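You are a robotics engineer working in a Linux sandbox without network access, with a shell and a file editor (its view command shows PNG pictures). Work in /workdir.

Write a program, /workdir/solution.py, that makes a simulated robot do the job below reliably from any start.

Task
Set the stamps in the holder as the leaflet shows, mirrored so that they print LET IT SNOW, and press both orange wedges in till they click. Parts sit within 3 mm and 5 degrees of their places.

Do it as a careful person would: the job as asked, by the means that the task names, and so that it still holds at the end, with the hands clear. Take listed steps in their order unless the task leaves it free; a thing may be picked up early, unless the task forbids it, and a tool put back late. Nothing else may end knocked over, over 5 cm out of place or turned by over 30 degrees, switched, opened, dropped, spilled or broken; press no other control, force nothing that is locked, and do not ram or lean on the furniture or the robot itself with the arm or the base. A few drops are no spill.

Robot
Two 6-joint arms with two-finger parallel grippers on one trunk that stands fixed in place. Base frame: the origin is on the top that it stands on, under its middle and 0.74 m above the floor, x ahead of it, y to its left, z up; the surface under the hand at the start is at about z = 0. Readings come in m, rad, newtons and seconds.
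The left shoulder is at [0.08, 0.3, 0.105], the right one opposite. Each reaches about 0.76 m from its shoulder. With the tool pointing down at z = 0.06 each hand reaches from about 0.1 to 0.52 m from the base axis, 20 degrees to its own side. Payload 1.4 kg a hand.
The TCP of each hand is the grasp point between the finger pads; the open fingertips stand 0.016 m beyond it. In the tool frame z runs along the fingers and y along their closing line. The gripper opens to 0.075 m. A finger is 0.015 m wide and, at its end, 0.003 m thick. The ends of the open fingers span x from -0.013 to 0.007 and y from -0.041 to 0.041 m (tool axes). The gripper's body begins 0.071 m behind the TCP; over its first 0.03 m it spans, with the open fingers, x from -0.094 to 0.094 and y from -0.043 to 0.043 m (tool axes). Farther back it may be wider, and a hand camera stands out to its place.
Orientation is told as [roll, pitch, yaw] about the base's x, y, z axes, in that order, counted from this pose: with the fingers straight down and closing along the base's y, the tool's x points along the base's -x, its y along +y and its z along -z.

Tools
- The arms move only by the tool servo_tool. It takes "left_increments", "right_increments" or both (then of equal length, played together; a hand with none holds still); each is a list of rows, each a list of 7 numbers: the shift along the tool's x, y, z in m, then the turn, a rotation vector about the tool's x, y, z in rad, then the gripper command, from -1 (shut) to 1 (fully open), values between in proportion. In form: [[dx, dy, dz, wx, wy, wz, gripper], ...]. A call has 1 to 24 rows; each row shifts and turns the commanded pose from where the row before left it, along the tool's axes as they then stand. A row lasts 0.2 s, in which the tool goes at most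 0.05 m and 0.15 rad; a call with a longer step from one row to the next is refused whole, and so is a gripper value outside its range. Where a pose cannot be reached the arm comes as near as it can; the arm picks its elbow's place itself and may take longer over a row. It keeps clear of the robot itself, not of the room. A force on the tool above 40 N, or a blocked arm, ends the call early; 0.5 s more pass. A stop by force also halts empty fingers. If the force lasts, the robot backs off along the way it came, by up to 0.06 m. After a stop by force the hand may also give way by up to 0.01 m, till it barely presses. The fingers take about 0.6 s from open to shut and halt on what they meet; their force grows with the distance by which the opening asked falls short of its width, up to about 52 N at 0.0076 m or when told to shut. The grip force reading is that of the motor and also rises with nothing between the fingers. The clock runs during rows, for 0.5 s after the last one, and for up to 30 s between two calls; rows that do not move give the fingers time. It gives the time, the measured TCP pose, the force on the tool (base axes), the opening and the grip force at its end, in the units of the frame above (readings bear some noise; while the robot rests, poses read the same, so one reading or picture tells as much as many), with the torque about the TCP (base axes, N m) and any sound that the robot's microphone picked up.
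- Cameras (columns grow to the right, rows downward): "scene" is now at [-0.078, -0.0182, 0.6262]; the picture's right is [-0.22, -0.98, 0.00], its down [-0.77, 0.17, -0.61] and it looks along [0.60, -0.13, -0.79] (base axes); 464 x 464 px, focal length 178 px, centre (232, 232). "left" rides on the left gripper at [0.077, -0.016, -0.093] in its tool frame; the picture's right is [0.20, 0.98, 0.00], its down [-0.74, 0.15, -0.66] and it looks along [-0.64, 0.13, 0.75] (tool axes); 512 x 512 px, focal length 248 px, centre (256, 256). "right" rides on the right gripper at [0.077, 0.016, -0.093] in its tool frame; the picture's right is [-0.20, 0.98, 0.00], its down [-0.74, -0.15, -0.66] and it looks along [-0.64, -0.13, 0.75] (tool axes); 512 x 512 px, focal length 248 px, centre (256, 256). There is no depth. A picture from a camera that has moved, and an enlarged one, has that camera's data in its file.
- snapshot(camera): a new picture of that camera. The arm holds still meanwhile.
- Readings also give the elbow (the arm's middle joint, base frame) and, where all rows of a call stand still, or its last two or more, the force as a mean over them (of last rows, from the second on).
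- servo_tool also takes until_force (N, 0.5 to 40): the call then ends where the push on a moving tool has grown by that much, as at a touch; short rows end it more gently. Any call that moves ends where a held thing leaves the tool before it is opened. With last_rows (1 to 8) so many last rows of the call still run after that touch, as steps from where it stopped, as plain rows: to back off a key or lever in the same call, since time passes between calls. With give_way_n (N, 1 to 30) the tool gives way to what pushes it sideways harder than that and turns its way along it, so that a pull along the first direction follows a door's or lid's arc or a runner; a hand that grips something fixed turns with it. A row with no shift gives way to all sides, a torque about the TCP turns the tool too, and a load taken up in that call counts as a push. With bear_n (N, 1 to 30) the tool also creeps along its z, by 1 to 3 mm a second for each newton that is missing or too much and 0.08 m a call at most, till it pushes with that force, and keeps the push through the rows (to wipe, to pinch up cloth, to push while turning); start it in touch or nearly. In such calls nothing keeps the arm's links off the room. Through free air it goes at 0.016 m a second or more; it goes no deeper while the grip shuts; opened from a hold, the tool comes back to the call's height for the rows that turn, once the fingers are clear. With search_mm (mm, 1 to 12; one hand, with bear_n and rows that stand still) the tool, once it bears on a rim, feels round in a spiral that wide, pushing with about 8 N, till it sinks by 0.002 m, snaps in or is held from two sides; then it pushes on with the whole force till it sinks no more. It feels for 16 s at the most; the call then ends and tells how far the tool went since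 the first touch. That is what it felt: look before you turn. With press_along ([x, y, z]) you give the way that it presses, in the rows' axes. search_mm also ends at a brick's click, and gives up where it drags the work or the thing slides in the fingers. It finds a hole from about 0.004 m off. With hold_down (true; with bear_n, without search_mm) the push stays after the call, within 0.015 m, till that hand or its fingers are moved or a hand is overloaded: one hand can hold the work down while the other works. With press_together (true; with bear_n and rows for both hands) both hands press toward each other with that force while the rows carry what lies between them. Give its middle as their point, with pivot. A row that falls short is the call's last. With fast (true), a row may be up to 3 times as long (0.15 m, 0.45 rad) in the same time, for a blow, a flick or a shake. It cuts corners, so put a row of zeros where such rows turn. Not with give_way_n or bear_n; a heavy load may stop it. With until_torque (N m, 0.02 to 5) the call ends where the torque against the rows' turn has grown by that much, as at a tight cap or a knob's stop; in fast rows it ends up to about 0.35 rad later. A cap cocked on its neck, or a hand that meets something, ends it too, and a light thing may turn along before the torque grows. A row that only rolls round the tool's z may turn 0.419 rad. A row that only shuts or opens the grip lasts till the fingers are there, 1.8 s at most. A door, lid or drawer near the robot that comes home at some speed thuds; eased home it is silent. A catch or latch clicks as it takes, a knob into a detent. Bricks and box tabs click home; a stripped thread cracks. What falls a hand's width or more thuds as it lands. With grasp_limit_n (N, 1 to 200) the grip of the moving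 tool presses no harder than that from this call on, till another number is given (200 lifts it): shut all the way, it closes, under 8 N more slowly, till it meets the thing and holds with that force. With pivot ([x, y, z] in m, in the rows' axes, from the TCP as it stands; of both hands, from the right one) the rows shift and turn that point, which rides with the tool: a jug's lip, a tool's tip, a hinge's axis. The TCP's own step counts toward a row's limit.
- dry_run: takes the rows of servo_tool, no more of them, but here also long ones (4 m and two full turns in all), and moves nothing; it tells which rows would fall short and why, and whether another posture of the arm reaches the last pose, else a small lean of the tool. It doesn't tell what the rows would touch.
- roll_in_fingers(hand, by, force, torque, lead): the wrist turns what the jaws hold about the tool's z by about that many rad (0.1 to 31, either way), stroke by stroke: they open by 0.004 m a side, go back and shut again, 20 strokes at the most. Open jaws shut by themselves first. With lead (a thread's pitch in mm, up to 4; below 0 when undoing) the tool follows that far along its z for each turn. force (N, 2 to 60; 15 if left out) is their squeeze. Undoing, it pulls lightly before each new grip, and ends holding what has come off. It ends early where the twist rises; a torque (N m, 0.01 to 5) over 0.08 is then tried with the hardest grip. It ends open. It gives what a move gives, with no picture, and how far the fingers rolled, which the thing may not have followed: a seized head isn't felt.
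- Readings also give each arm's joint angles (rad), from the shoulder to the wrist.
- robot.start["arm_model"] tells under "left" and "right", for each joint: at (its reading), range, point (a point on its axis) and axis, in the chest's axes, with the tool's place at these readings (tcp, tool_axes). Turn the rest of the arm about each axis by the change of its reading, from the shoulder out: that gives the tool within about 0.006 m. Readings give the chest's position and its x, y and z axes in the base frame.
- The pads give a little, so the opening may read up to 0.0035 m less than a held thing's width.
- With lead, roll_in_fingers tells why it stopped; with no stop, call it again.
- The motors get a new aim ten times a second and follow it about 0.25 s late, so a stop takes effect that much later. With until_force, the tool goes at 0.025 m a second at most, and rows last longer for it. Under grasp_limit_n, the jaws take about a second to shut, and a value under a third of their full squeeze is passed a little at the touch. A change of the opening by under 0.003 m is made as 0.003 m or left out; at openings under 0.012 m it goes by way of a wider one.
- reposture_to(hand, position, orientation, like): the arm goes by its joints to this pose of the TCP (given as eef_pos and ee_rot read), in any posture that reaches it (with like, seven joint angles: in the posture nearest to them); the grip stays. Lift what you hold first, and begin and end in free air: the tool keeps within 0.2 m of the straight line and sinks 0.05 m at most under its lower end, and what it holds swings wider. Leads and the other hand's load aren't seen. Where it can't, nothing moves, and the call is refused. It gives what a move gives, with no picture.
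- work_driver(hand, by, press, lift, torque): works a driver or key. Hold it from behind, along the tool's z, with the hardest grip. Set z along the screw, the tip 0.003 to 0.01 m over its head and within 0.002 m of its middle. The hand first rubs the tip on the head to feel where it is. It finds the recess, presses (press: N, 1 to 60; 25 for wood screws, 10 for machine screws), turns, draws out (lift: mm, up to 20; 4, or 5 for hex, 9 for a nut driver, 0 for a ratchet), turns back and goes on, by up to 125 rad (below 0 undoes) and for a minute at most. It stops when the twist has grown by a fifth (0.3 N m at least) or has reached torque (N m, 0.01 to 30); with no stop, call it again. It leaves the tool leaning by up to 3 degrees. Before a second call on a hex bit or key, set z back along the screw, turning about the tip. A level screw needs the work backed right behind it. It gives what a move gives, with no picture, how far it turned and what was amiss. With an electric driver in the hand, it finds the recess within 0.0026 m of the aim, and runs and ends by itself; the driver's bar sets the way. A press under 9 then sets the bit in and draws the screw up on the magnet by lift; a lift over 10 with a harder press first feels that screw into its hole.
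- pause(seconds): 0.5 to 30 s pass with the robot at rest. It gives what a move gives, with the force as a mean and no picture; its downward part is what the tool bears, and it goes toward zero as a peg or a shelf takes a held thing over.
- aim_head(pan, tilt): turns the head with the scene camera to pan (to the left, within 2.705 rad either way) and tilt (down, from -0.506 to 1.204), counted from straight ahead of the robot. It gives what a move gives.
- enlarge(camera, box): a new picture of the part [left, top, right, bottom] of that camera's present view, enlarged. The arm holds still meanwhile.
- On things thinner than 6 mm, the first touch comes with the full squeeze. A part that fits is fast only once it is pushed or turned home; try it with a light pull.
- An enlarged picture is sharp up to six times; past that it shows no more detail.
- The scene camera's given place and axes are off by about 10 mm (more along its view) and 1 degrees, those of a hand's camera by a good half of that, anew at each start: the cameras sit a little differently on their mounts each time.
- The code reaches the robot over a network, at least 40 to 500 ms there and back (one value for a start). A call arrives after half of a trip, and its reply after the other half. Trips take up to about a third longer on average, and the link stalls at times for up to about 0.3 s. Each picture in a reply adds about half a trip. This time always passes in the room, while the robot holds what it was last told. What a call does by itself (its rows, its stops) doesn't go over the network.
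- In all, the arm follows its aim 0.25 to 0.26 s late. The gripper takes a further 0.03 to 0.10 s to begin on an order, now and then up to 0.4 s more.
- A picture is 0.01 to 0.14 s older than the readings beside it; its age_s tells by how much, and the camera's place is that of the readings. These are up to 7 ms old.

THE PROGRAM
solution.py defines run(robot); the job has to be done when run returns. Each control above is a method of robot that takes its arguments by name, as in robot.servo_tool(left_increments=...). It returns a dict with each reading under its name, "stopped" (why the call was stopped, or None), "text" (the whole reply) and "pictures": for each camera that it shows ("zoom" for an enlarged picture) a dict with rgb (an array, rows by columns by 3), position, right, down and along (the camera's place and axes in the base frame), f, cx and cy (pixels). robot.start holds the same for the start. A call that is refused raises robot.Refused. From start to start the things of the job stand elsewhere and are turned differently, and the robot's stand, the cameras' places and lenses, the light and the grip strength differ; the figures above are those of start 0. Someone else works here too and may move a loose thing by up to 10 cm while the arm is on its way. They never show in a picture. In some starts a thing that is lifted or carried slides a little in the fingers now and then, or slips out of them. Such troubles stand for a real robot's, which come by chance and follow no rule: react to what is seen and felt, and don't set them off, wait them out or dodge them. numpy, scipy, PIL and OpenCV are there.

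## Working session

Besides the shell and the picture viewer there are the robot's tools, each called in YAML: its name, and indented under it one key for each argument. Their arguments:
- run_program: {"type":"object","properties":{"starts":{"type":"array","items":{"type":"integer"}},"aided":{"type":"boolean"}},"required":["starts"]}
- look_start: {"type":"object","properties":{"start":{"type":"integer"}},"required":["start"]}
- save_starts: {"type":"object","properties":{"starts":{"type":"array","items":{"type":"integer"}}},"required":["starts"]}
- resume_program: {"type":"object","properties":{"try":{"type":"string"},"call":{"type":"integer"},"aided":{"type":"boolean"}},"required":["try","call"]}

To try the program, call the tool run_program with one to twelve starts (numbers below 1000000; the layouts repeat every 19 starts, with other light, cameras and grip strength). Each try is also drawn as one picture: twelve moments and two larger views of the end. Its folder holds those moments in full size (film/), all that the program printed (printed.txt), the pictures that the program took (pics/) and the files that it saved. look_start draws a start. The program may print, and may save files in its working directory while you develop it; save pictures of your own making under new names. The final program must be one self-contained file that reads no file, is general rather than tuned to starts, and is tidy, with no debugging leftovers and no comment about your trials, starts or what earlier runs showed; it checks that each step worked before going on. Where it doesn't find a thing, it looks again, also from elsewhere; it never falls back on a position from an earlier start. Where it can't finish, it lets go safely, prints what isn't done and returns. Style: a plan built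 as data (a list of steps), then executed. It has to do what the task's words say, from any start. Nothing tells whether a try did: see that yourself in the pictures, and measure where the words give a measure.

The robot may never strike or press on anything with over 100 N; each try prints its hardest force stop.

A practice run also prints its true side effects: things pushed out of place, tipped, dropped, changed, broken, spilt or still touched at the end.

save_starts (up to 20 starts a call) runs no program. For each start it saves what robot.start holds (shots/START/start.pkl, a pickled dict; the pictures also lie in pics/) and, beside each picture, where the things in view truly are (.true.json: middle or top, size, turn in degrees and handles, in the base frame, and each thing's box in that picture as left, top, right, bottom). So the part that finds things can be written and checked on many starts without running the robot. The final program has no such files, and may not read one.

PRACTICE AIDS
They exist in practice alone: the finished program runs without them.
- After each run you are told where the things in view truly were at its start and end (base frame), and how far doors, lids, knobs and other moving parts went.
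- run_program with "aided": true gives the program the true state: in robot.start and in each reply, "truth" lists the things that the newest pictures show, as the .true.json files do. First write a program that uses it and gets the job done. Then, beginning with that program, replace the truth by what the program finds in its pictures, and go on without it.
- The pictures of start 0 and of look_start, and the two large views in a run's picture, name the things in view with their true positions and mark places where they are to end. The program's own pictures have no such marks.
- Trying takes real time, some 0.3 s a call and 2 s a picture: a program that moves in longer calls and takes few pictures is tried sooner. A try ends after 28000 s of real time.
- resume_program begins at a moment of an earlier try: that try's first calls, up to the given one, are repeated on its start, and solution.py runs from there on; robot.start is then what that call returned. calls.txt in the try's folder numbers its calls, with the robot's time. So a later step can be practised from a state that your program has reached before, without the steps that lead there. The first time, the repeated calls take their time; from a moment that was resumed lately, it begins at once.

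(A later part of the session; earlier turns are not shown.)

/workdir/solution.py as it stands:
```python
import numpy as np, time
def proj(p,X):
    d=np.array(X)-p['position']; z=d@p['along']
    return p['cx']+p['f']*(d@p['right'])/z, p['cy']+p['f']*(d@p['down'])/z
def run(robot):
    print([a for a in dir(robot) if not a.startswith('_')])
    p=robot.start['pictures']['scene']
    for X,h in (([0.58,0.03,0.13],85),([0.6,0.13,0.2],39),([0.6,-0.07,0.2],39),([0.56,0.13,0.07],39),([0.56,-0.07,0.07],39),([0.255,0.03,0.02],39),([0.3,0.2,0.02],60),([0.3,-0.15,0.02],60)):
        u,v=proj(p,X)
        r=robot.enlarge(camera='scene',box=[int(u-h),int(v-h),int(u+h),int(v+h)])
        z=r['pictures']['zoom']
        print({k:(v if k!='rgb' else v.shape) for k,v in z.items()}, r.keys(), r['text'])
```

run_program:
  starts: [11]

```text
start 11: the program ran to its end; ended at 6 s after 8 calls; force stops 0; side effects: none; picture: runs/003_start11/film.png
truly, at the start (base frame, m): letter l stamp middle [0.375, 0.269, 0.021], turned -97.0 degrees; letter e stamp middle [0.11, -0.043, 0.017], turned -76.0 degrees; letter t stamp middle [0.322, -0.278, 0.021], turned 62.0 degrees; snowflake peg stamp middle [0.195, 0.344, 0.021], turned 9.0 degrees; letter i stamp middle [0.022, -0.151, 0.013], turned -1.0 degrees; letter t stamp middle [0.438, 0.16, 0.021], turned 127.0 degrees; snowflake peg stamp middle [0.241, 0.291, 0.021], turned -45.0 degrees; letter s stamp middle [0.319, 0.251, 0.021], turned 178.0 degrees; letter n stamp middle [0.398, -0.192, 0.021], turned -178.0 degrees; letter o stamp middle [0.178, -0.1, 0.021], turned 7.0 degrees; letter w stamp middle [0.429, -0.092, 0.021], turned -167.0 degrees; snowflake peg stamp middle [0.144, -0.309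, 0.021], turned 62.0 degrees; locking wedge middle [0.435, 0.046, 0.017], turned 12.0 degrees; locking wedge middle [0.349, 0.022, 0.017], turned -147.0 degrees; snowflake t-shirt middle [0.233, 0.529, 0.032], its own corners (two of the hem, then the upper outer ends) [[0.154, 0.525, 0.001], [0.226, 0.533, 0.001], [0.282, 0.431, 0.001], [0.178, 0.606, 0.001]], the middle of its top edge [0.317, 0.506, 0.005], 20% lying open; greeting leaflet middle [0.577, 0.044, 0.133], turned -92.0 degrees
truly, at the end (base frame, m): letter l stamp middle [0.375, 0.269, 0.021], turned -97.0 degrees; letter e stamp middle [0.11, -0.043, 0.017], turned -76.0 degrees; letter t stamp middle [0.322, -0.278, 0.021], turned 62.0 degrees; snowflake peg stamp middle [0.195, 0.344, 0.021], turned 9.0 degrees; letter i stamp middle [0.022, -0.151, 0.013], turned -1.0 degrees; letter t stamp middle [0.438, 0.16, 0.021], turned 127.0 degrees; snowflake peg stamp middle [0.241, 0.291, 0.021], turned -45.0 degrees; letter s stamp middle [0.319, 0.251, 0.021], turned 178.0 degrees; letter n stamp middle [0.398, -0.192, 0.021], turned -178.0 degrees; letter o stamp middle [0.178, -0.1, 0.021], turned 7.0 degrees; letter w stamp middle [0.429, -0.092, 0.021], turned -167.0 degrees; snowflake peg stamp middle [0.144, -0.309, 0.021], turned 62.0 degrees; locking wedge middle [0.435, 0.046, 0.017], turned 12.0 degrees; locking wedge middle [0.349, 0.022, 0.017], turned -147.0 degrees; snowflake t-shirt middle [0.233, 0.529, 0.032], its own corners (two of the hem, then the upper outer ends) [[0.154, 0.525, 0.001], [0.226, 0.533, 0.001], [0.282, 0.431, 0.001], [0.178, 0.606, 0.001]], the middle of its top edge [0.317, 0.506, 0.005], 20% lying open; greeting leaflet middle [0.577, 0.044, 0.133], turned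 -92.0 degrees
 'text', '5.95 times; it has an f, cx and cy of its own', 'pictures']) 5.95 times; it has an f, cx and cy of its own
{'position': array([-0.091 ,  0.0011,  0.6109]), 'right': array([ 0.0163, -0.9999,  0.    ]), 'down': array([-0.896 , -0.0146, -0.4438]), 'along': array([ 0.4438,  0.0072, -0.8961]), 'f': 1338.1, 'cx': 71.4, 'cy': 1100.5, 'age_s': 0.053, 'rgb': (464, 464, 3)} dict_keys(['stopped', 'text', '5.95 times; it has an f, cx and cy of its own', 'pictures']) 5.95 times; it has an f, cx and cy of its own
{'position': array([-0.091 ,  0.0011,  0.6109]), 'right': array([ 0.0163, -0.9999,  0.    ]), 'down': array([-0.896 , -0.0146, -0.4438]), 'along': array([ 0.4438,  0.0072, -0.8961]), 'f': 1338.1, 'cx': 440.2, 'cy': 832.8, 'age_s': 0.043, 'rgb': (464, 464, 3)} dict_keys(['stopped', 'text', '5.95 times; it has an f, cx and cy of its own', 'pictures']) 5.95 times; it has an f, cx and cy of its own
{'position': array([-0.091 ,  0.0011,  0.6109]), 'right': array([ 0.0163, -0.9999,  0.    ]), 'down': array([-0.896 , -0.0146, -0.4438]), 'along': array([ 0.4438,  0.0072, -0.8961]), 'f': 1338.1, 'cx': 95.2, 'cy': 826.9, 'age_s': 0.033, 'rgb': (464, 464, 3)} dict_keys(['stopped', 'text', '5.95 times; it has an f, cx and cy of its own', 'pictures']) 5.95 times; it has an f, cx and cy of its own
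{'position': array([-0.091 ,  0.0011,  0.6109]), 'right': array([ 0.0163, -0.9999,  0.    ]), 'down': array([-0.896 , -0.0146, -0.4438]), 'along': array([ 0.4438,  0.0072, -0.8961]), 'f': 1338.1, 'cx': 279.6, 'cy': 327.2, 'age_s': 0.037, 'rgb': (464, 464, 3)} dict_keys(['stopped', 'text', '5.95 times; it has an f, cx and cy of its own', 'pictures']) 5.95 times; it has an f, cx and cy of its own
{'position': array([-0.091 ,  0.0011,  0.6109]), 'right': array([ 0.0163, -0.9999,  0.    ]), 'down': array([-0.896 , -0.0146, -0.4438]), 'along': array([ 0.4438,  0.0072, -0.8961]), 'f': 869.8, 'cx': 471.7, 'cy': 348.0, 'age_s': 0.027, 'rgb': (464, 464, 3)} dict_keys(['stopped', 'text', '3.87 times; it has an f, cx and cy of its own', 'pictures']) 3.87 times; it has an f, cx and cy of its own
{'position': array([-0.091 ,  0.0011,  0.6109]), 'right': array([ 0.0163, -0.9999,  0.    ]), 'down': array([-0.896 , -0.0146, -0.4438]), 'along': array([ 0.4438,  0.0072, -0.8961]), 'f': 869.8, 'cx': 38.7, 'cy': 340.3, 'age_s': 0.05, 'rgb': (464, 464, 3)} dict_keys(['stopped', 'text', '3.87 times; it has an f, cx and cy of its own', 'pictures']) 3.87 times; it has an f, cx and cy of its own
```

```bash
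cd /workdir; ls -R runs/003_start11 | head -70; head -c 1500 runs/003_start11/printed.txt; cat runs/003_start11/calls.txt; cat > mont.py <<'E'
import sys, numpy as np
from PIL import Image, ImageDraw
def mont(files,out,cols=4,size=None,label=True):
    ims=[Image.open(f).convert('RGB') for f in files]
    if size: ims=[i.resize((size,size*i.size[1]//i.size[0]),Image.LANCZOS) for i in ims]
    w=max(i.size[0] for i in ims);h=max(i.size[1] for i in ims)
    rows=(len(ims)+cols-1)//cols
    M=Image.new('RGB',(w*cols,h*rows))
    for k,i in enumerate(ims):
        if label: ImageDraw.Draw(i).text((3,3),files[k].split('/')[-1],fill=(255,255,0))
        M.paste(i,(w*(k%cols),h*(k//cols)))
    M.save(out)
if __name__=='__main__':
    mont(sys.argv[4:],sys.argv[1],int(sys.argv[2]),int(sys.argv[3]) or None)
E
python3 mont.py pics/a.png 3 620 $(ls runs/003_start11/pics/*zoom*.png | head -6)
```

```text
runs/003_start11:
calls.txt
film
film.png
pics
printed.txt
solution.py

runs/003_start11/film:
00_0s.png
01_0s.png
02_0s.png
03_5s.png
04_5s.png
05_5s.png
06_5s.png
07_5s.png
08_5s.png
09_6s.png
10_6s.png
11_6s.png

runs/003_start11/pics:
000_left.json
000_left.png
000_right.json
000_right.png
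000_scene.json
000_scene.png
001_zoom.json
001_zoom.png
002_zoom.json
002_zoom.png
003_zoom.json
003_zoom.png
004_zoom.json
004_zoom.png
005_zoom.json
005_zoom.png
006_zoom.json
006_zoom.png
007_zoom.json
007_zoom.png
008_zoom.json
008_zoom.png
['Refused', 'start']
{'position': array([-0.091 ,  0.0011,  0.6109]), 'right': array([ 0.0163, -0.9999,  0.    ]), 'down': array([-0.896 , -0.0146, -0.4438]), 'along': array([ 0.4438,  0.0072, -0.8961]), 'f': 613.9, 'cx': 248.4, 'cy': 559.5, 'age_s': 0.03, 'rgb': (464, 464, 3)} dict_keys(['stopped', 'text', '2.73 times; it has an f, cx and cy of its own', 'pictures']) 2.73 times; it has an f, cx and cy of its own
{'position': array([-0.091 ,  0.0011,  0.6109]), 'right': array([ 0.0163, -0.9999,  0.    ]), 'down': array([-0.896 , -0.0146, -0.4438]), 'along': array([ 0.4438,  0.0072, -0.8961]), 'f': 1338.1, 'cx': 469.9, 'cy': 1100.5, 'age_s': 0.03, 'rgb': (464, 464, 3)} dict_keys(['stopped', 'text', '5.95 times; it has an f, cx and cy of its own', 'pictures']) 5.95 times; it has an f, cx and cy of its own
{'position': array([-0.091 ,  0.0011,  0.6109]), 'right': array([ 0.0163, -0.9999,  0.    ]), 'down': array([-0.896 , -0.0146, -0.4438]), 'along': array([ 0.4438,  0.0072, -0.8961]), 'f': 1338.1, 'cx': 71.4, 'cy': 1100.5, 'age_s': 0.053, 'rgb': (464, 464, 3)} dict_keys(['stopped', 'text', '5.95 times; it has an f, cx and cy of its own', 'pictures']) 5.95 times; it has an f, cx and cy of its own
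{'position': array([-0.091 ,  0.0011,  0.6109]), 'right': array([ 0.0163, -0.9999,  0.    ]), 'down': array([-0.896 , -0.0146, -0.4438]), 'along': array([ 0.4438,  0.0072, -0.8961]), 'f': 1338.1, 'cx': 440.2, 'cy': 832.8, 'age_s': 0.043, 'rgb': (464, 464, 3)} dict_keys(['stopped', 'text1 0.3 s enlarge
2 1.0 s enlarge
3 1.7 s enlarge
4 2.4 s enlarge
5 3.0 s enlarge
6 3.7 s enlarge
7 4.5 s enlarge
8 5.2 s enlarge
```

View /workdir/pics/a.png

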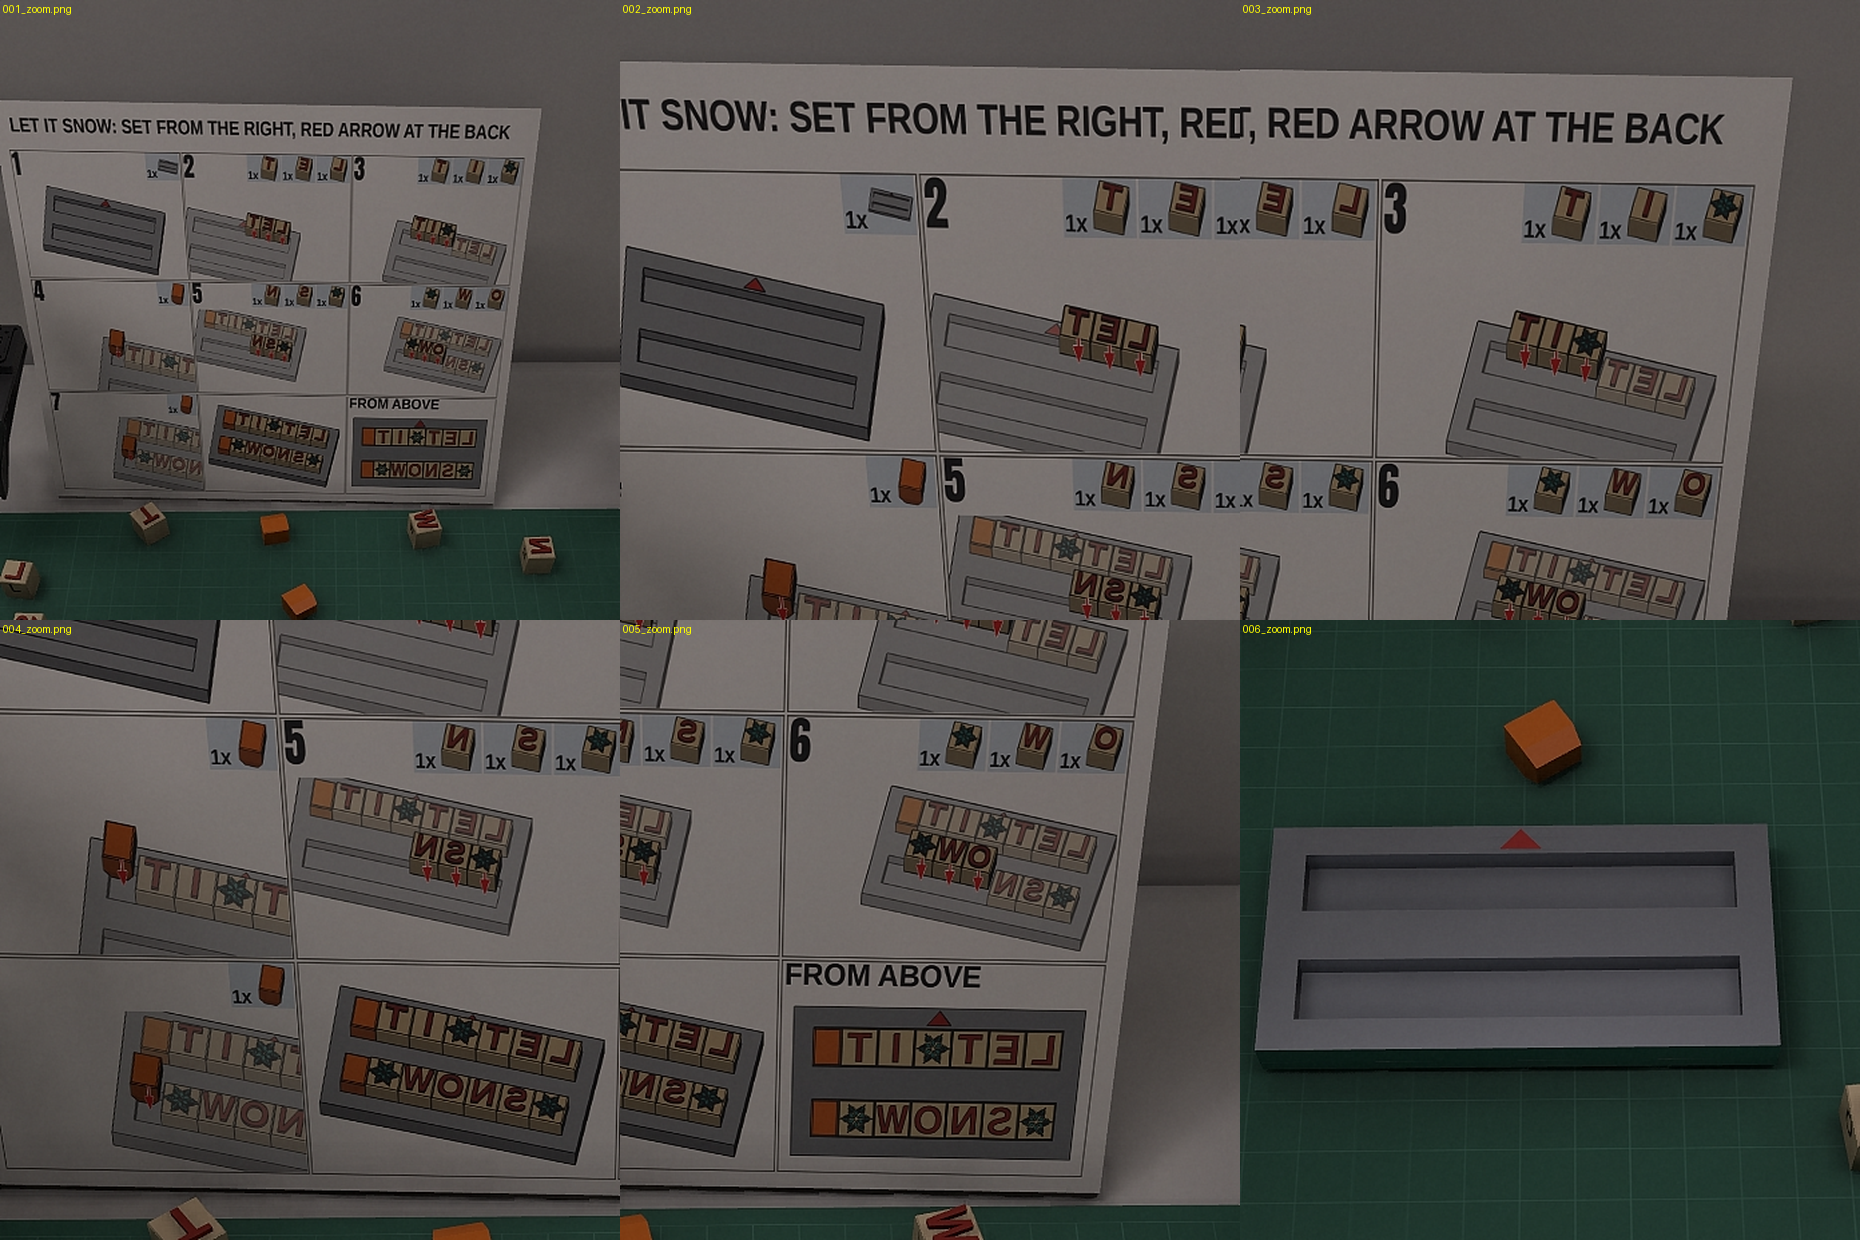

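```bash
cd /workdir; cat > kin.py <<'E'
import numpy as np
from scipy.spatial.transform import Rotation as Rot
R0=np.diag([-1.,1,-1])
def rv(v): return Rot.from_rotvec(v).as_matrix()
def rlog(R): return Rot.from_matrix(R).as_rotvec()
def rpy2R(e): return Rot.from_euler('xyz',e).as_matrix()@R0
def R2rpy(R): return Rot.from_matrix(R@R0.T).as_euler('xyz')
class Kin:
    def __init__(s,m,chest=(0,0,0.105)):
        idx=[0,1,3,4,5,6]
        s.at=np.array(m['at'])[idx]; s.rng=np.array(m['range'])[idx]
        s.pt=np.array(m['point'])[idx]+chest; s.ax=np.array(m['axis'])[idx]
        s.ax/=np.linalg.norm(s.ax,axis=1)[:,None]
        s.tcp=np.array(m['tcp'])+chest; s.R=Rot.from_matrix(np.array(m['tool_axes']).T).as_matrix()
    def fk(s,q,jac=False):
        R=np.eye(3);t=np.zeros(3);P=[];A=[]
        for i in range(6):
            P.append(R@s.pt[i]+t);A.append(R@s.ax[i])
            Ri=rv(s.ax[i]*(q[i]-s.at[i]))
            t=t+R@(s.pt[i]-Ri@s.pt[i]);R=R@Ri
        p=R@s.tcp+t
        if not jac: return p,R@s.R
        P=np.array(P);A=np.array(A)
        return p,R@s.R,np.vstack([np.cross(A,p-P).T,A.T]),P
    def ik(s,p,R,q0=None):
        q=s.at.copy() if q0 is None else np.array(q0)
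        for it in range(60):
            pp,RR,J,_=s.fk(q,True)
            e=np.r_[p-pp,0.2*rlog(R@RR.T)];J=J.copy();J[3:]*=0.2
            if np.linalg.norm(e)<1e-5:break
            d=J.T@np.linalg.solve(J@J.T+1e-5*np.eye(6),e)
            d*=min(1,0.4/np.abs(d).max())
            q=np.clip(q+d,s.rng[:,0],s.rng[:,1])
        return q,np.linalg.norm(e)
E
cat > base.py <<'E'
import numpy as np, pickle, time
from scipy.spatial.transform import Rotation as Rot
R0=np.diag([-1.,1,-1])
def rv(v): return Rot.from_rotvec(v).as_matrix()
def rlog(R): return Rot.from_matrix(R).as_rotvec()
def rpy2R(e): return Rot.from_euler('xyz',e).as_matrix()@R0
def Rz(a): return rv([0,0,a])
def tool(yaw,pitch=0,roll=0): return Rz(np.radians(yaw))@rv([0,np.radians(pitch),0])@rv([np.radians(roll),0,0])@R0
def proj(p,X):
    d=np.array(X)-p['position']; z=d@p['along']
    return p['cx']+p['f']*(d@p['right'])/z, p['cy']+p['f']*(d@p['down'])/z
class Bot:
    def __init__(s,robot):
        s.r=robot; s.last=robot.start; s.g={'left':1.,'right':1.}; s.log=[('start',{},robot.start)]
        s.cmd={h:s.pose(h) for h in s.g}
    def call(s,name,**k):
        t=time.time()
        r=getattr(s.r,name)(**k)
        if 'left_eef_pos' in r or 'right_eef_pos' in r: s.last={**s.last,**r}
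        s.log.append((name,k,r)); s.dt=time.time()-t
        return r
    def pose(s,h): return np.array(s.last[h+'_eef_pos']),rpy2R(s.last[h+'_ee_rot'])
    def rows(s,p0,Ra,p1,Rb,g,step=0.03,rstep=0.12,n=1):
        w=rlog(Ra.T@Rb)
        n=max(n,int(np.ceil(np.linalg.norm(p1-p0)/step)),int(np.ceil(np.linalg.norm(w)/rstep)))
        return [list(map(float,np.r_[(Ra@rv(w*i/n)).T@(p1-p0)/n,w/n,g])) for i in range(n)]
    def go(s,h,p,R,g=None,frm='meas',step=0.03,n=1,**k):
        if g is not None: s.g[h]=g
        p=np.array(p,float)
        p0,Ra=s.pose(h) if frm=='meas' else s.cmd[h]
        rows=s.rows(p0,Ra,p,R,s.g[h],step=step,n=n)
        for i in range(0,len(rows),24):
            r=s.call('servo_tool',**{h+'_increments':rows[i:i+24]},**k)
        s.cmd[h]=(p,R)
        pm,Rm=s.pose(h)
        print('go',len(s.log)-1,h,np.round(p,4),'err mm',np.round((pm-p)*1e3,1),'deg',np.round(np.degrees(rlog(Rm@R.T)),2),'F',r[h+'_wrist_force'],'w',r[h+'_gripper_width'],r['stopped'],'t',r['t'],list(r.get('pictures',{})))
        return r
    def zoom(s,cam,pic,X,half):
        u,v=proj(pic,X)
        W=pic['rgb'].shape[0]
        u=min(max(u,half),W-half);v=min(max(v,half),W-half)
        return s.call('enlarge',camera=cam,box=[int(u-half),int(v-half),int(u+half),int(v+half)])['pictures']['zoom']
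    def snap(s,cam): return s.call('snapshot',camera=cam)['pictures'][cam]
    def save(s): pickle.dump(s.log,open('log.pkl','wb'))
E
cat base.py > solution.py; cat >> solution.py <<'E'
def run(robot):
    b=Bot(robot)
    try:
        h='right'
        r=b.go(h,[0.36,-0.30,0.09],tool(0)); print(r['text'])
        for i in range(3):
            r=b.call('servo_tool',right_increments=[[0,0,0,0,0,0,1]]); print(r['right_eef_pos'],r['right_ee_rot'],r['t'])
        for i in range(8):
            r=b.call('servo_tool',right_increments=[[0,0.001,0,0,0,0,1]]); print(r['right_eef_pos'],r['right_ee_rot'],r['t'])
        for i in range(8):
            r=b.call('servo_tool',right_increments=[[0,0,-0.001,0,0,0,1]]); print(r['right_eef_pos'],r['right_ee_rot'],r['t'])
        for X,yaw in (([0.348,-0.312,0.017],0),([0.348,-0.312,0.017],-62),([0.348,-0.312,0.017],28),([0.348,-0.312,0.017],100),([0.363,-0.392,0.021],0),([0.363,-0.392,0.021],-100),([0.363,-0.392,0.021],80),([0.305,-0.12,0.027],90)):
            b.go(h,np.array(X)+[0,0,0.05],tool(yaw))
            p=b.snap(h); b.zoom(h,p,X,60)
        p=b.snap('scene'); b.zoom('scene',p,[0.305,-0.12,0.13],60)
        b.go(h,[0.305,-0.12,0.077],tool(0),g=-1)
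        p=b.snap('scene'); b.zoom('scene',p,[0.305,-0.12,0.13],60)
        b.snap(h)
    finally: b.save()
E
```

```text
(no output)
```

run_program:
  starts: [0]
  aided: true

```text
start 0: the program ran to its end; ended at 68 s after 51 calls; force stops 0; side effects: none; picture: runs/004_start0/film.png
truly, at the start (base frame, m): letter l stamp middle [0.375, 0.164, 0.021], turned 159.0 degrees; letter t stamp middle [0.35, -0.449, 0.021], turned 24.0 degrees; snowflake peg stamp middle [0.298, 0.111, 0.021], turned 18.0 degrees; letter i stamp middle [0.258, -0.347, 0.021], turned 37.0 degrees; letter t stamp middle [0.386, 0.064, 0.021], turned 164.0 degrees; snowflake peg stamp middle [0.23, 0.115, 0.021], turned 92.0 degrees; letter s stamp middle [0.3, 0.056, 0.021], turned 125.0 degrees; letter n stamp middle [0.363, -0.392, 0.021], turned 168.0 degrees; letter o stamp middle [0.19, 0.125, 0.021], turned 176.0 degrees; letter w stamp middle [0.429, -0.023, 0.021], turned -51.0 degrees; snowflake peg stamp middle [0.181, -0.294, 0.021], turned 167.0 degrees; locking wedge middle [0.483, 0.003, 0.017], turned -97.0 degrees; locking wedge middle [0.348, -0.312, 0.017], turned -62.0 degrees; snowflake t-shirt middle [0.283, 0.379, 0.032], its own corners (two of the hem, then the upper outer ends) [[0.204, 0.375, 0.001], [0.276, 0.383, 0.001], [0.332, 0.281, 0.001], [0.228, 0.456, 0.001]], the middle of its top edge [0.367, 0.356, 0.005], 20% lying open; green project board middle [0.345, -0.12, 0.004], turned -90.0 degrees; stamp holder middle [0.305, -0.12, 0.018], turned -90.0 degrees
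truly, at the end (base frame, m): letter l stamp middle [0.375, 0.164, 0.021], turned 159.0 degrees; snowflake peg stamp middle [0.298, 0.111, 0.021], turned 18.0 degrees; letter i stamp middle [0.258, -0.347, 0.021], turned 37.0 degrees; letter t stamp middle [0.386, 0.064, 0.021], turned 164.0 degrees; snowflake peg stamp middle [0.23, 0.115, 0.021], turned 92.0 degrees; letter s stamp middle [0.3, 0.056, 0.021], turned 125.0 degrees; letter n stamp middle [0.363, -0.392, 0.021], turned 168.0 degrees; letter o stamp middle [0.19, 0.125, 0.021], turned 176.0 degrees; letter w stamp middle [0.429, -0.023, 0.021], turned -51.0 degrees; snowflake peg stamp middle [0.181, -0.294, 0.021], turned 167.0 degrees; locking wedge middle [0.483, 0.003, 0.017], turned -97.0 degrees; locking wedge middle [0.348, -0.312, 0.017], turned -62.0 degrees; stamp holder middle [0.305, -0.12, 0.018], turned -90.0 degrees; green project board middle [0.345, -0.12, 0.004], turned -90.0 degrees; snowflake t-shirt middle [0.283, 0.379, 0.032], its own corners (two of the hem, then the upper outer ends) [[0.204, 0.375, 0.001], [0.276, 0.383, 0.001], [0.332, 0.281, 0.001], [0.228, 0.456, 0.001]], the middle of its top edge [0.367, 0.356, 0.005], 20% lying open; greeting leaflet middle [0.63, -0.132, 0.133], turned -89.0 degrees
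right_wrist_force: [3.2, 1.1, 0.4]
right_moment: [-0.02, 0.03, -0.02]
right_gripper_width: 0.075
right_finger_force: 0.1
right_joint angles: [-0.002, 0.278, 0.0, 1.646, 1.22, 1.566, 0.009]
right_elbow: [0.1531, -0.3, 0.359]
right joints allow a turn about the tool's z of: [2.094, -2.094]
chest position: [0.0, -0.0, 0.105]
chest axes: [[1.0, 0.0, 0.0], [0.0, 1.0, 0.0], [0.0, 0.0, 1.0]]
head pan, tilt: [-0.218, 0.913]
[0.3584, -0.2991, 0.0902] [0.005, 0.004, -0.009] 2.3
[0.3584, -0.2992, 0.0902] [0.005, 0.004, -0.009] 3.4
[0.3584, -0.2992, 0.0902] [0.005, 0.004, -0.009] 4.6
[0.3591, -0.298, 0.0908] [0.005, 0.0, -0.007] 5.8
[0.3589, -0.2976, 0.0906] [0.0, 0.002, -0.002] 6.9
[0.3592, -0.2967, 0.0905] [0.0, 0.0, 0.0] 8.0
[0.3593, -0.2967, 0.0906] [0.0, 0.0, 0.0] 9.2
[0.3601, -0.2953, 0.0899] [0.0, 0.002, 0.003] 10.2
[0.3601, -0.2944, 0.0903] [0.0, 0.002, 0.005] 11.3
[0.3595, -0.293, 0.0899] [0.0, 0.002, 0.003] 12.4
[0.3595, -0.2918, 0.0898] [0.0, 0.004, 0.003] 13.6
[0.3595, -0.292, 0.0901] [0.0, 0.002, 0.003] 14.7
[0.3602, -0.2919, 0.0911] [0.0, 0.002, 0.003] 15.8
[0.3602, -0.2919, 0.0911] [0.0, 0.0, 0.003] 16.9
[0.3607, -0.2921, 0.0927] [0.0, 0.0, 0.003] 18.0
[0.3601, -0.2921, 0.0934] [0.0, 0.002, 0.003] 19.3
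[0.3604, -0.2923, 0.0947] [0.0, 0.002, 0.003] 20.4
[0.3607, -0.2922, 0.0964] [0.0, 0.0, 0.003] 21.5
[0.3604, -0.2921, 0.0969] [0.0, 0.002, 0.003] 22.6
go 21 right [ 0.348 -0.312  0.067] err mm [-1.  -0.2  1.5] deg [ 0.    0.11 -0.52] F [2.7, -0.2, -0.1] w 0.075 None t 24.0 []
go 24 right [ 0.348 -0.312  0.067] err mm [ 0.9  0.6 -1.2] deg [-0.16  0.05  0.69] F [2.5, 0.0, -0.1] w 0.075 None t 27.9 []
go 27 right [ 0.348 -0.312  0.067] err mm [ 0.6 -0.9  0.4] deg [-0.02 -0.21 -0.78] F [3.2, -0.1, 0.3] w 0.075 None t 32.6 []
go 30 right [ 0.348 -0.312  0.067] err mm [-1.4  0.9 -0.1] deg [ 0.    0.   -0.02] F [2.2, -0.3, 0.8] w 0.075 None t 36.9 []
go 33 right [ 0.363 -0.392  0.071] err mm [ 0.9 -0.4  1.5] deg [ 0.   -0.11  0.8 ] F [-3.5, 0.6, -1.6] w 0.075 None t 42.1 []
go 36 right [ 0.363 -0.392  0.071] err mm [-0.1  0.4 -0.8] deg [0.07 0.4  0.31] F [3.8, -1.2, -0.8] w 0.075 None t 47.2 []
go 40 right [ 0.363 -0.392  0.071] err mm [-0.3  0.4 -1.4] deg [ 0.11 -0.02 -1.1 ] F [2.5, -0.3, 0.4] w 0.075 None t 55.7 []
go 43 right [ 0.305 -0.12   0.077] err mm [-4.2  0.8  0.9] deg [0.17 0.12 0.87] F [-2.4, -1.9, -0.8] w 0.075 None t 59.8 []
go 48 right [ 0.305 -0.12   0.077] err mm [ 0.7 -1.1 -1.3] deg [-0.11 -0.17  0.11] F [-1.8, -1.1, -1.4] w 0.0 None t 65.9 []
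```

```bash
cd /workdir; d=$(ls -d runs/* | tail -1); ls $d $d/pics | tr '\n' ' '; cat $d/printed.txt
```

```text
runs/004_start0: calls.txt film film.png log.pkl pics printed.txt solution.py  runs/004_start0/pics: 000_left.json 000_left.png 000_right.json 000_right.png 000_scene.json 000_scene.png 026_right.json 026_right.png 027_zoom.json 027_zoom.png 030_right.json 030_right.png 031_zoom.json 031_zoom.png 033_right.json 033_right.png 035_zoom.json 035_zoom.png 037_right.json 037_right.png 038_zoom.json 038_zoom.png 041_right.json 041_right.png 042_zoom.json 042_zoom.png 045_right.json 045_right.png 046_zoom.json 046_zoom.png 050_right.json 050_right.png 051_zoom.json 051_zoom.png 054_right.json 054_right.png 055_zoom.json 055_zoom.png 056_scene.json 056_scene.png 057_zoom.json 057_zoom.png 059_scene.json 059_scene.png 060_zoom.json 060_zoom.png 061_right.json 061_right.png go 1 right [ 0.36 -0.3   0.09] err mm [-1.3  0.9  0.3] deg [ 0.29  0.11 -0.52] F [3.2, 1.1, 0.4] w 0.075 None t 1.2 []
t: 1.2
left_eef_pos: [0.398, 0.2974, 0.1317]
left_ee_rot: [-0.004, -0.002, 0.004]
left_wrist_force: [-0.4, -0.3, 0.1]
left_moment: [-0.01, -0.01, 0.01]
left_gripper_width: 0.075
left_finger_force: 0.0
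left_joint angles: [0.005, 0.435, 0.0, 1.267, 1.438, 1.567, 0.007]
left_elbow: [0.191, 0.2991, 0.345]
right_eef_pos: [0.3587, -0.2991, 0.0903]
right_ee_rot: [0.005, 0.002, -0.009]
right_wrist_force: [3.2, 1.1, 0.4]
right_moment: [-0.02, 0.03, -0.02]
right_gripper_width: 0.075
right_finger_force: 0.1
right_joint angles: [-0.002, 0.278, 0.0, 1.646, 1.22, 1.566, 0.009]
right_elbow: [0.1531, -0.3, 0.359]
right joints allow a turn about the tool's z of: [2.094, -2.094]
chest position: [0.0, -0.0, 0.105]
chest axes: [[1.0, 0.0, 0.0], [0.0, 1.0, 0.0], [0.0, 0.0, 1.0]]
head pan, tilt: [-0.218, 0.913]
[0.3584, -0.2991, 0.0902] [0.005, 0.004, -0.009] 2.3
[0.3584, -0.2992, 0.0902] [0.005, 0.004, -0.009] 3.4
[0.3584, -0.2992, 0.0902] [0.005, 0.004, -0.009] 4.6
[0.3591, -0.298, 0.0908] [0.005, 0.0, -0.007] 5.8
[0.3589, -0.2976, 0.0906] [0.0, 0.002, -0.002] 6.9
[0.3592, -0.2967, 0.0905] [0.0, 0.0, 0.0] 8.0
[0.3593, -0.2967, 0.0906] [0.0, 0.0, 0.0] 9.2
[0.3601, -0.2953, 0.0899] [0.0, 0.002, 0.003] 10.2
[0.3601, -0.2944, 0.0903] [0.0, 0.002, 0.005] 11.3
[0.3595, -0.293, 0.0899] [0.0, 0.002, 0.003] 12.4
[0.3595, -0.2918, 0.0898] [0.0, 0.004, 0.003] 13.6
[0.3595, -0.292, 0.0901] [0.0, 0.002, 0.003] 14.7
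[0.3602, -0.2919, 0.0911] [0.0, 0.002, 0.003] 15.8
[0.3602, -0.2919, 0.0911] [0.0, 0.0, 0.003] 16.9
[0.3607, -0.2921, 0.0927] [0.0, 0.0, 0.003] 18.0
[0.3601, -0.2921, 0.0934] [0.0, 0.002, 0.003] 19.3
[0.3604, -0.2923, 0.0947] [0.0, 0.002, 0.003] 20.4
[0.3607, -0.2922, 0.0964] [0.0, 0.0, 0.003] 21.5
[0.3604, -0.2921, 0.0969] [0.0, 0.002, 0.003] 22.6
go 21 right [ 0.348 -0.312  0.067] err mm [-1.  -0.2  1.5] deg [ 0.    0.11 -0.52] F [2.7, -0.2, -0.1] w 0.075 None t 24.0 []
go 24 right [ 0.348 -0.312  0.067] err mm [ 0.9  0.6 -1.2] deg [-0.16  0.05  0.69] F [2.5, 0.0, -0.1] w 0.075 None t 27.9 []
go 27 right [ 0.348 -0.312  0.067] err mm [ 0.6 -0.9  0.4] deg [-0.02 -0.21 -0.78] F [3.2, -0.1, 0.3] w 0.075 None t 32.6 []
go 30 right [ 0.348 -0.312  0.067] err mm [-1.4  0.9 -0.1] deg [ 0.    0.   -0.02] F [2.2, -0.3, 0.8] w 0.075 None t 36.9 []
go 33 right [ 0.363 -0.392  0.071] err mm [ 0.9 -0.4  1.5] deg [ 0.   -0.11  0.8 ] F [-3.5, 0.6, -1.6] w 0.075 None t 42.1 []
go 36 right [ 0.363 -0.392  0.071] err mm [-0.1  0.4 -0.8] deg [0.07 0.4  0.31] F [3.8, -1.2, -0.8] w 0.075 None t 47.2 []
go 40 right [ 0.363 -0.392  0.071] err mm [-0.3  0.4 -1.4] deg [ 0.11 -0.02 -1.1 ] F [2.5, -0.3, 0.4] w 0.075 None t 55.7 []
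go 43 right [ 0.305 -0.12   0.077] err mm [-4.2  0.8  0.9] deg [0.17 0.12 0.87] F [-2.4, -1.9, -0.8] w 0.075 None t 59.8 []
go 48 right [ 0.305 -0.12   0.077] err mm [ 0.7 -1.1 -1.3] deg [-0.11 -0.17  0.11] F [-1.8, -1.1, -1.4] w 0.0 None t 65.9 []
```

```bash
cd /workdir; d=runs/004_start0/pics; python3 mont.py pics/a.png 4 464 $d/027_zoom.png $d/031_zoom.png $d/035_zoom.png $d/038_zoom.png $d/042_zoom.png $d/046_zoom.png $d/051_zoom.png $d/054_right.png $d/057_zoom.png $d/060_zoom.png $d/061_right.png $d/026_right.png
```

```text
(no output)
```

View /workdir/pics/a.png

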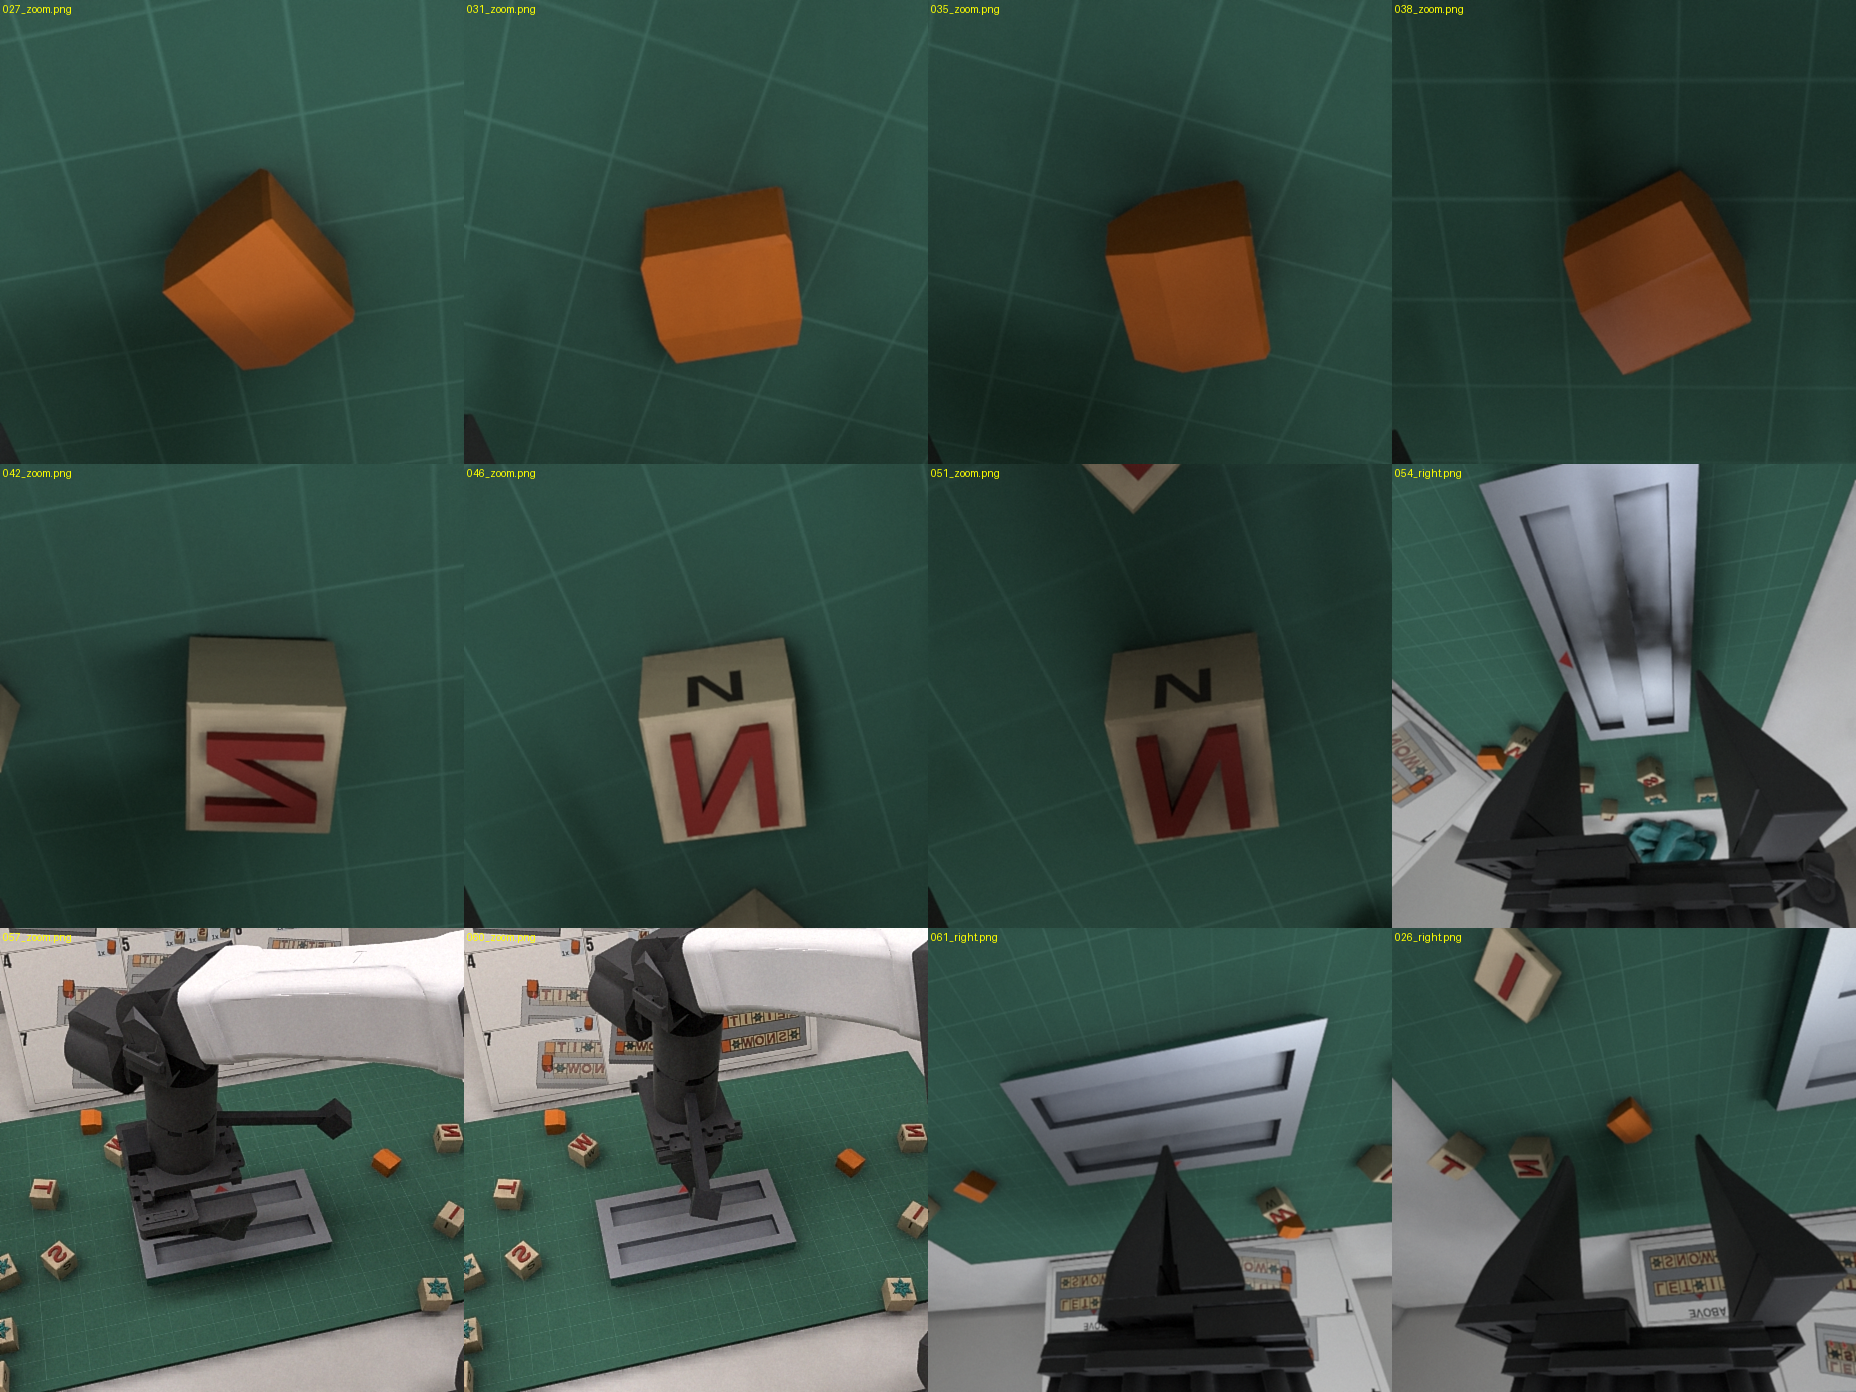

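```bash
cd /workdir; sed -i "s/        print('go',/        note('go',/" base.py; cat >> base.py <<'E'
_f=open('notes.txt','w')
def note(*a): print(*a,file=_f,flush=True)
E
cat base.py > solution.py; cat >> solution.py <<'E'
def run(robot):
    b=Bot(robot)
    try:
        rng=np.random.default_rng(1)
        T=robot.start['truth']; T=T['things'] if isinstance(T,dict) else T
        H=np.array([0.255,0.03,0.027])
        for t in T:
            if 'holder' in t['name']: H=np.array(t['centre'])
        for h,sg in (('right',1),('left',-1)):
            home=b.pose(h)
            if h=='left' and H[1]<-0.05: break
            base=np.array([0.06,-0.3*sg])
            b.go(h,[H[0],H[1]-0.03*sg,0.13],tool(60*sg),step=0.045)
            for k in range(22):
                yaw=sg*[90,90,90,90,70,50,30,10,-10,-30,-50,-30,0,30,60,90,110,130,140,120,90,90][k]
                R=tool(yaw,rng.uniform(-15,15),rng.uniform(-15,15))
                c=H+[rng.uniform(-.02,.02),rng.uniform(-.02,.02),0]
                p=c-R[:,2]*rng.uniform(0.06,0.12)-R[:,0]*0.03
                b.go(h,p,R,step=0.045)
                pic=b.snap(h)
                if k<2 and h=='right':
                    b.zoom(h,pic,H+[0.02,-0.07,0],60);b.zoom(h,pic,H+[0.02,0.07,0],43)
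            for g in (1,0.3,-0.3,-1):
                b.go(h,[H[0]-0.02,H[1]-0.2*sg,0.12],tool(90*sg),g=g,n=5)
                pic=b.snap(h)
                b.call('enlarge',camera=h,box=[166,160,346,340])
            b.go(h,*home,g=1,step=0.045)
    finally: b.save()
E
```

```text
(no output)
```

run_program:
  starts: [11,0]
  aided: true

```text
start 11: the program ran to its end; ended at 157 s after 120 calls; force stops 0; side effects: none; picture: runs/005_start11/film.png
truly, at the start (base frame, m): letter l stamp middle [0.375, 0.269, 0.021], turned -97.0 degrees; letter e stamp middle [0.11, -0.043, 0.017], turned -76.0 degrees; letter t stamp middle [0.322, -0.278, 0.021], turned 62.0 degrees; snowflake peg stamp middle [0.195, 0.344, 0.021], turned 9.0 degrees; letter i stamp middle [0.022, -0.151, 0.013], turned -1.0 degrees; letter t stamp middle [0.438, 0.16, 0.021], turned 127.0 degrees; snowflake peg stamp middle [0.241, 0.291, 0.021], turned -45.0 degrees; letter s stamp middle [0.319, 0.251, 0.021], turned 178.0 degrees; letter n stamp middle [0.398, -0.192, 0.021], turned -178.0 degrees; letter o stamp middle [0.178, -0.1, 0.021], turned 7.0 degrees; letter w stamp middle [0.429, -0.092, 0.021], turned -167.0 degrees; snowflake peg stamp middle [0.144, -0.309, 0.021], turned 62.0 degrees; locking wedge middle [0.435, 0.046, 0.017], turned 12.0 degrees; locking wedge middle [0.349, 0.022, 0.017], turned -147.0 degrees; snowflake t-shirt middle [0.233, 0.529, 0.032], its own corners (two of the hem, then the upper outer ends) [[0.154, 0.525, 0.001], [0.226, 0.533, 0.001], [0.282, 0.431, 0.001], [0.178, 0.606, 0.001]], the middle of its top edge [0.317, 0.506, 0.005], 20% lying open; greeting leaflet middle [0.577, 0.044, 0.133], turned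 -92.0 degrees
truly, at the end (base frame, m): letter l stamp middle [0.375, 0.269, 0.021], turned -97.0 degrees; letter e stamp middle [0.11, -0.043, 0.017], turned -76.0 degrees; letter t stamp middle [0.322, -0.278, 0.021], turned 62.0 degrees; snowflake peg stamp middle [0.195, 0.344, 0.021], turned 9.0 degrees; letter i stamp middle [0.022, -0.151, 0.013], turned -1.0 degrees; letter t stamp middle [0.438, 0.16, 0.021], turned 127.0 degrees; snowflake peg stamp middle [0.241, 0.291, 0.021], turned -45.0 degrees; letter s stamp middle [0.319, 0.251, 0.021], turned 178.0 degrees; letter n stamp middle [0.398, -0.192, 0.021], turned -178.0 degrees; letter o stamp middle [0.178, -0.1, 0.021], turned 7.0 degrees; letter w stamp middle [0.429, -0.092, 0.021], turned -167.0 degrees; snowflake peg stamp middle [0.144, -0.309, 0.021], turned 62.0 degrees; locking wedge middle [0.435, 0.046, 0.017], turned 12.0 degrees; locking wedge middle [0.349, 0.022, 0.017], turned -147.0 degrees; snowflake t-shirt middle [0.233, 0.529, 0.032], its own corners (two of the hem, then the upper outer ends) [[0.154, 0.525, 0.001], [0.226, 0.533, 0.001], [0.282, 0.431, 0.001], [0.178, 0.606, 0.001]], the middle of its top edge [0.317, 0.506, 0.005], 20% lying open; greeting leaflet middle [0.577, 0.044, 0.133], turned -92.0 degrees

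start 0: the program ran to its end; ended at 76 s after 62 calls; force stops 0; side effects: none; picture: runs/005_start0/film.png
truly, at the start (base frame, m): letter l stamp middle [0.375, 0.164, 0.021], turned 159.0 degrees; letter t stamp middle [0.35, -0.449, 0.021], turned 24.0 degrees; snowflake peg stamp middle [0.298, 0.111, 0.021], turned 18.0 degrees; letter i stamp middle [0.258, -0.347, 0.021], turned 37.0 degrees; letter t stamp middle [0.386, 0.064, 0.021], turned 164.0 degrees; snowflake peg stamp middle [0.23, 0.115, 0.021], turned 92.0 degrees; letter s stamp middle [0.3, 0.056, 0.021], turned 125.0 degrees; letter n stamp middle [0.363, -0.392, 0.021], turned 168.0 degrees; letter o stamp middle [0.19, 0.125, 0.021], turned 176.0 degrees; letter w stamp middle [0.429, -0.023, 0.021], turned -51.0 degrees; snowflake peg stamp middle [0.181, -0.294, 0.021], turned 167.0 degrees; locking wedge middle [0.483, 0.003, 0.017], turned -97.0 degrees; locking wedge middle [0.348, -0.312, 0.017], turned -62.0 degrees; snowflake t-shirt middle [0.283, 0.379, 0.032], its own corners (two of the hem, then the upper outer ends) [[0.204, 0.375, 0.001], [0.276, 0.383, 0.001], [0.332, 0.281, 0.001], [0.228, 0.456, 0.001]], the middle of its top edge [0.367, 0.356, 0.005], 20% lying open; green project board middle [0.345, -0.12, 0.004], turned -90.0 degrees; stamp holder middle [0.305, -0.12, 0.018], turned -90.0 degrees
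truly, at the end (base frame, m): letter l stamp middle [0.375, 0.164, 0.021], turned 159.0 degrees; letter t stamp middle [0.35, -0.449, 0.021], turned 24.0 degrees; snowflake peg stamp middle [0.298, 0.111, 0.021], turned 18.0 degrees; letter i stamp middle [0.258, -0.347, 0.021], turned 37.0 degrees; letter t stamp middle [0.386, 0.064, 0.021], turned 164.0 degrees; snowflake peg stamp middle [0.23, 0.115, 0.021], turned 92.0 degrees; letter s stamp middle [0.3, 0.056, 0.021], turned 125.0 degrees; letter n stamp middle [0.363, -0.392, 0.021], turned 168.0 degrees; letter o stamp middle [0.19, 0.125, 0.021], turned 176.0 degrees; letter w stamp middle [0.429, -0.023, 0.021], turned -51.0 degrees; snowflake peg stamp middle [0.181, -0.294, 0.021], turned 167.0 degrees; locking wedge middle [0.483, 0.003, 0.017], turned -97.0 degrees; locking wedge middle [0.348, -0.312, 0.017], turned -62.0 degrees; snowflake t-shirt middle [0.283, 0.379, 0.032], its own corners (two of the hem, then the upper outer ends) [[0.204, 0.375, 0.001], [0.276, 0.383, 0.001], [0.332, 0.281, 0.001], [0.228, 0.456, 0.001]], the middle of its top edge [0.367, 0.356, 0.005], 20% lying open; green project board middle [0.345, -0.12, 0.004], turned -90.0 degrees; stamp holder middle [0.305, -0.12, 0.018], turned -90.0 degrees
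```

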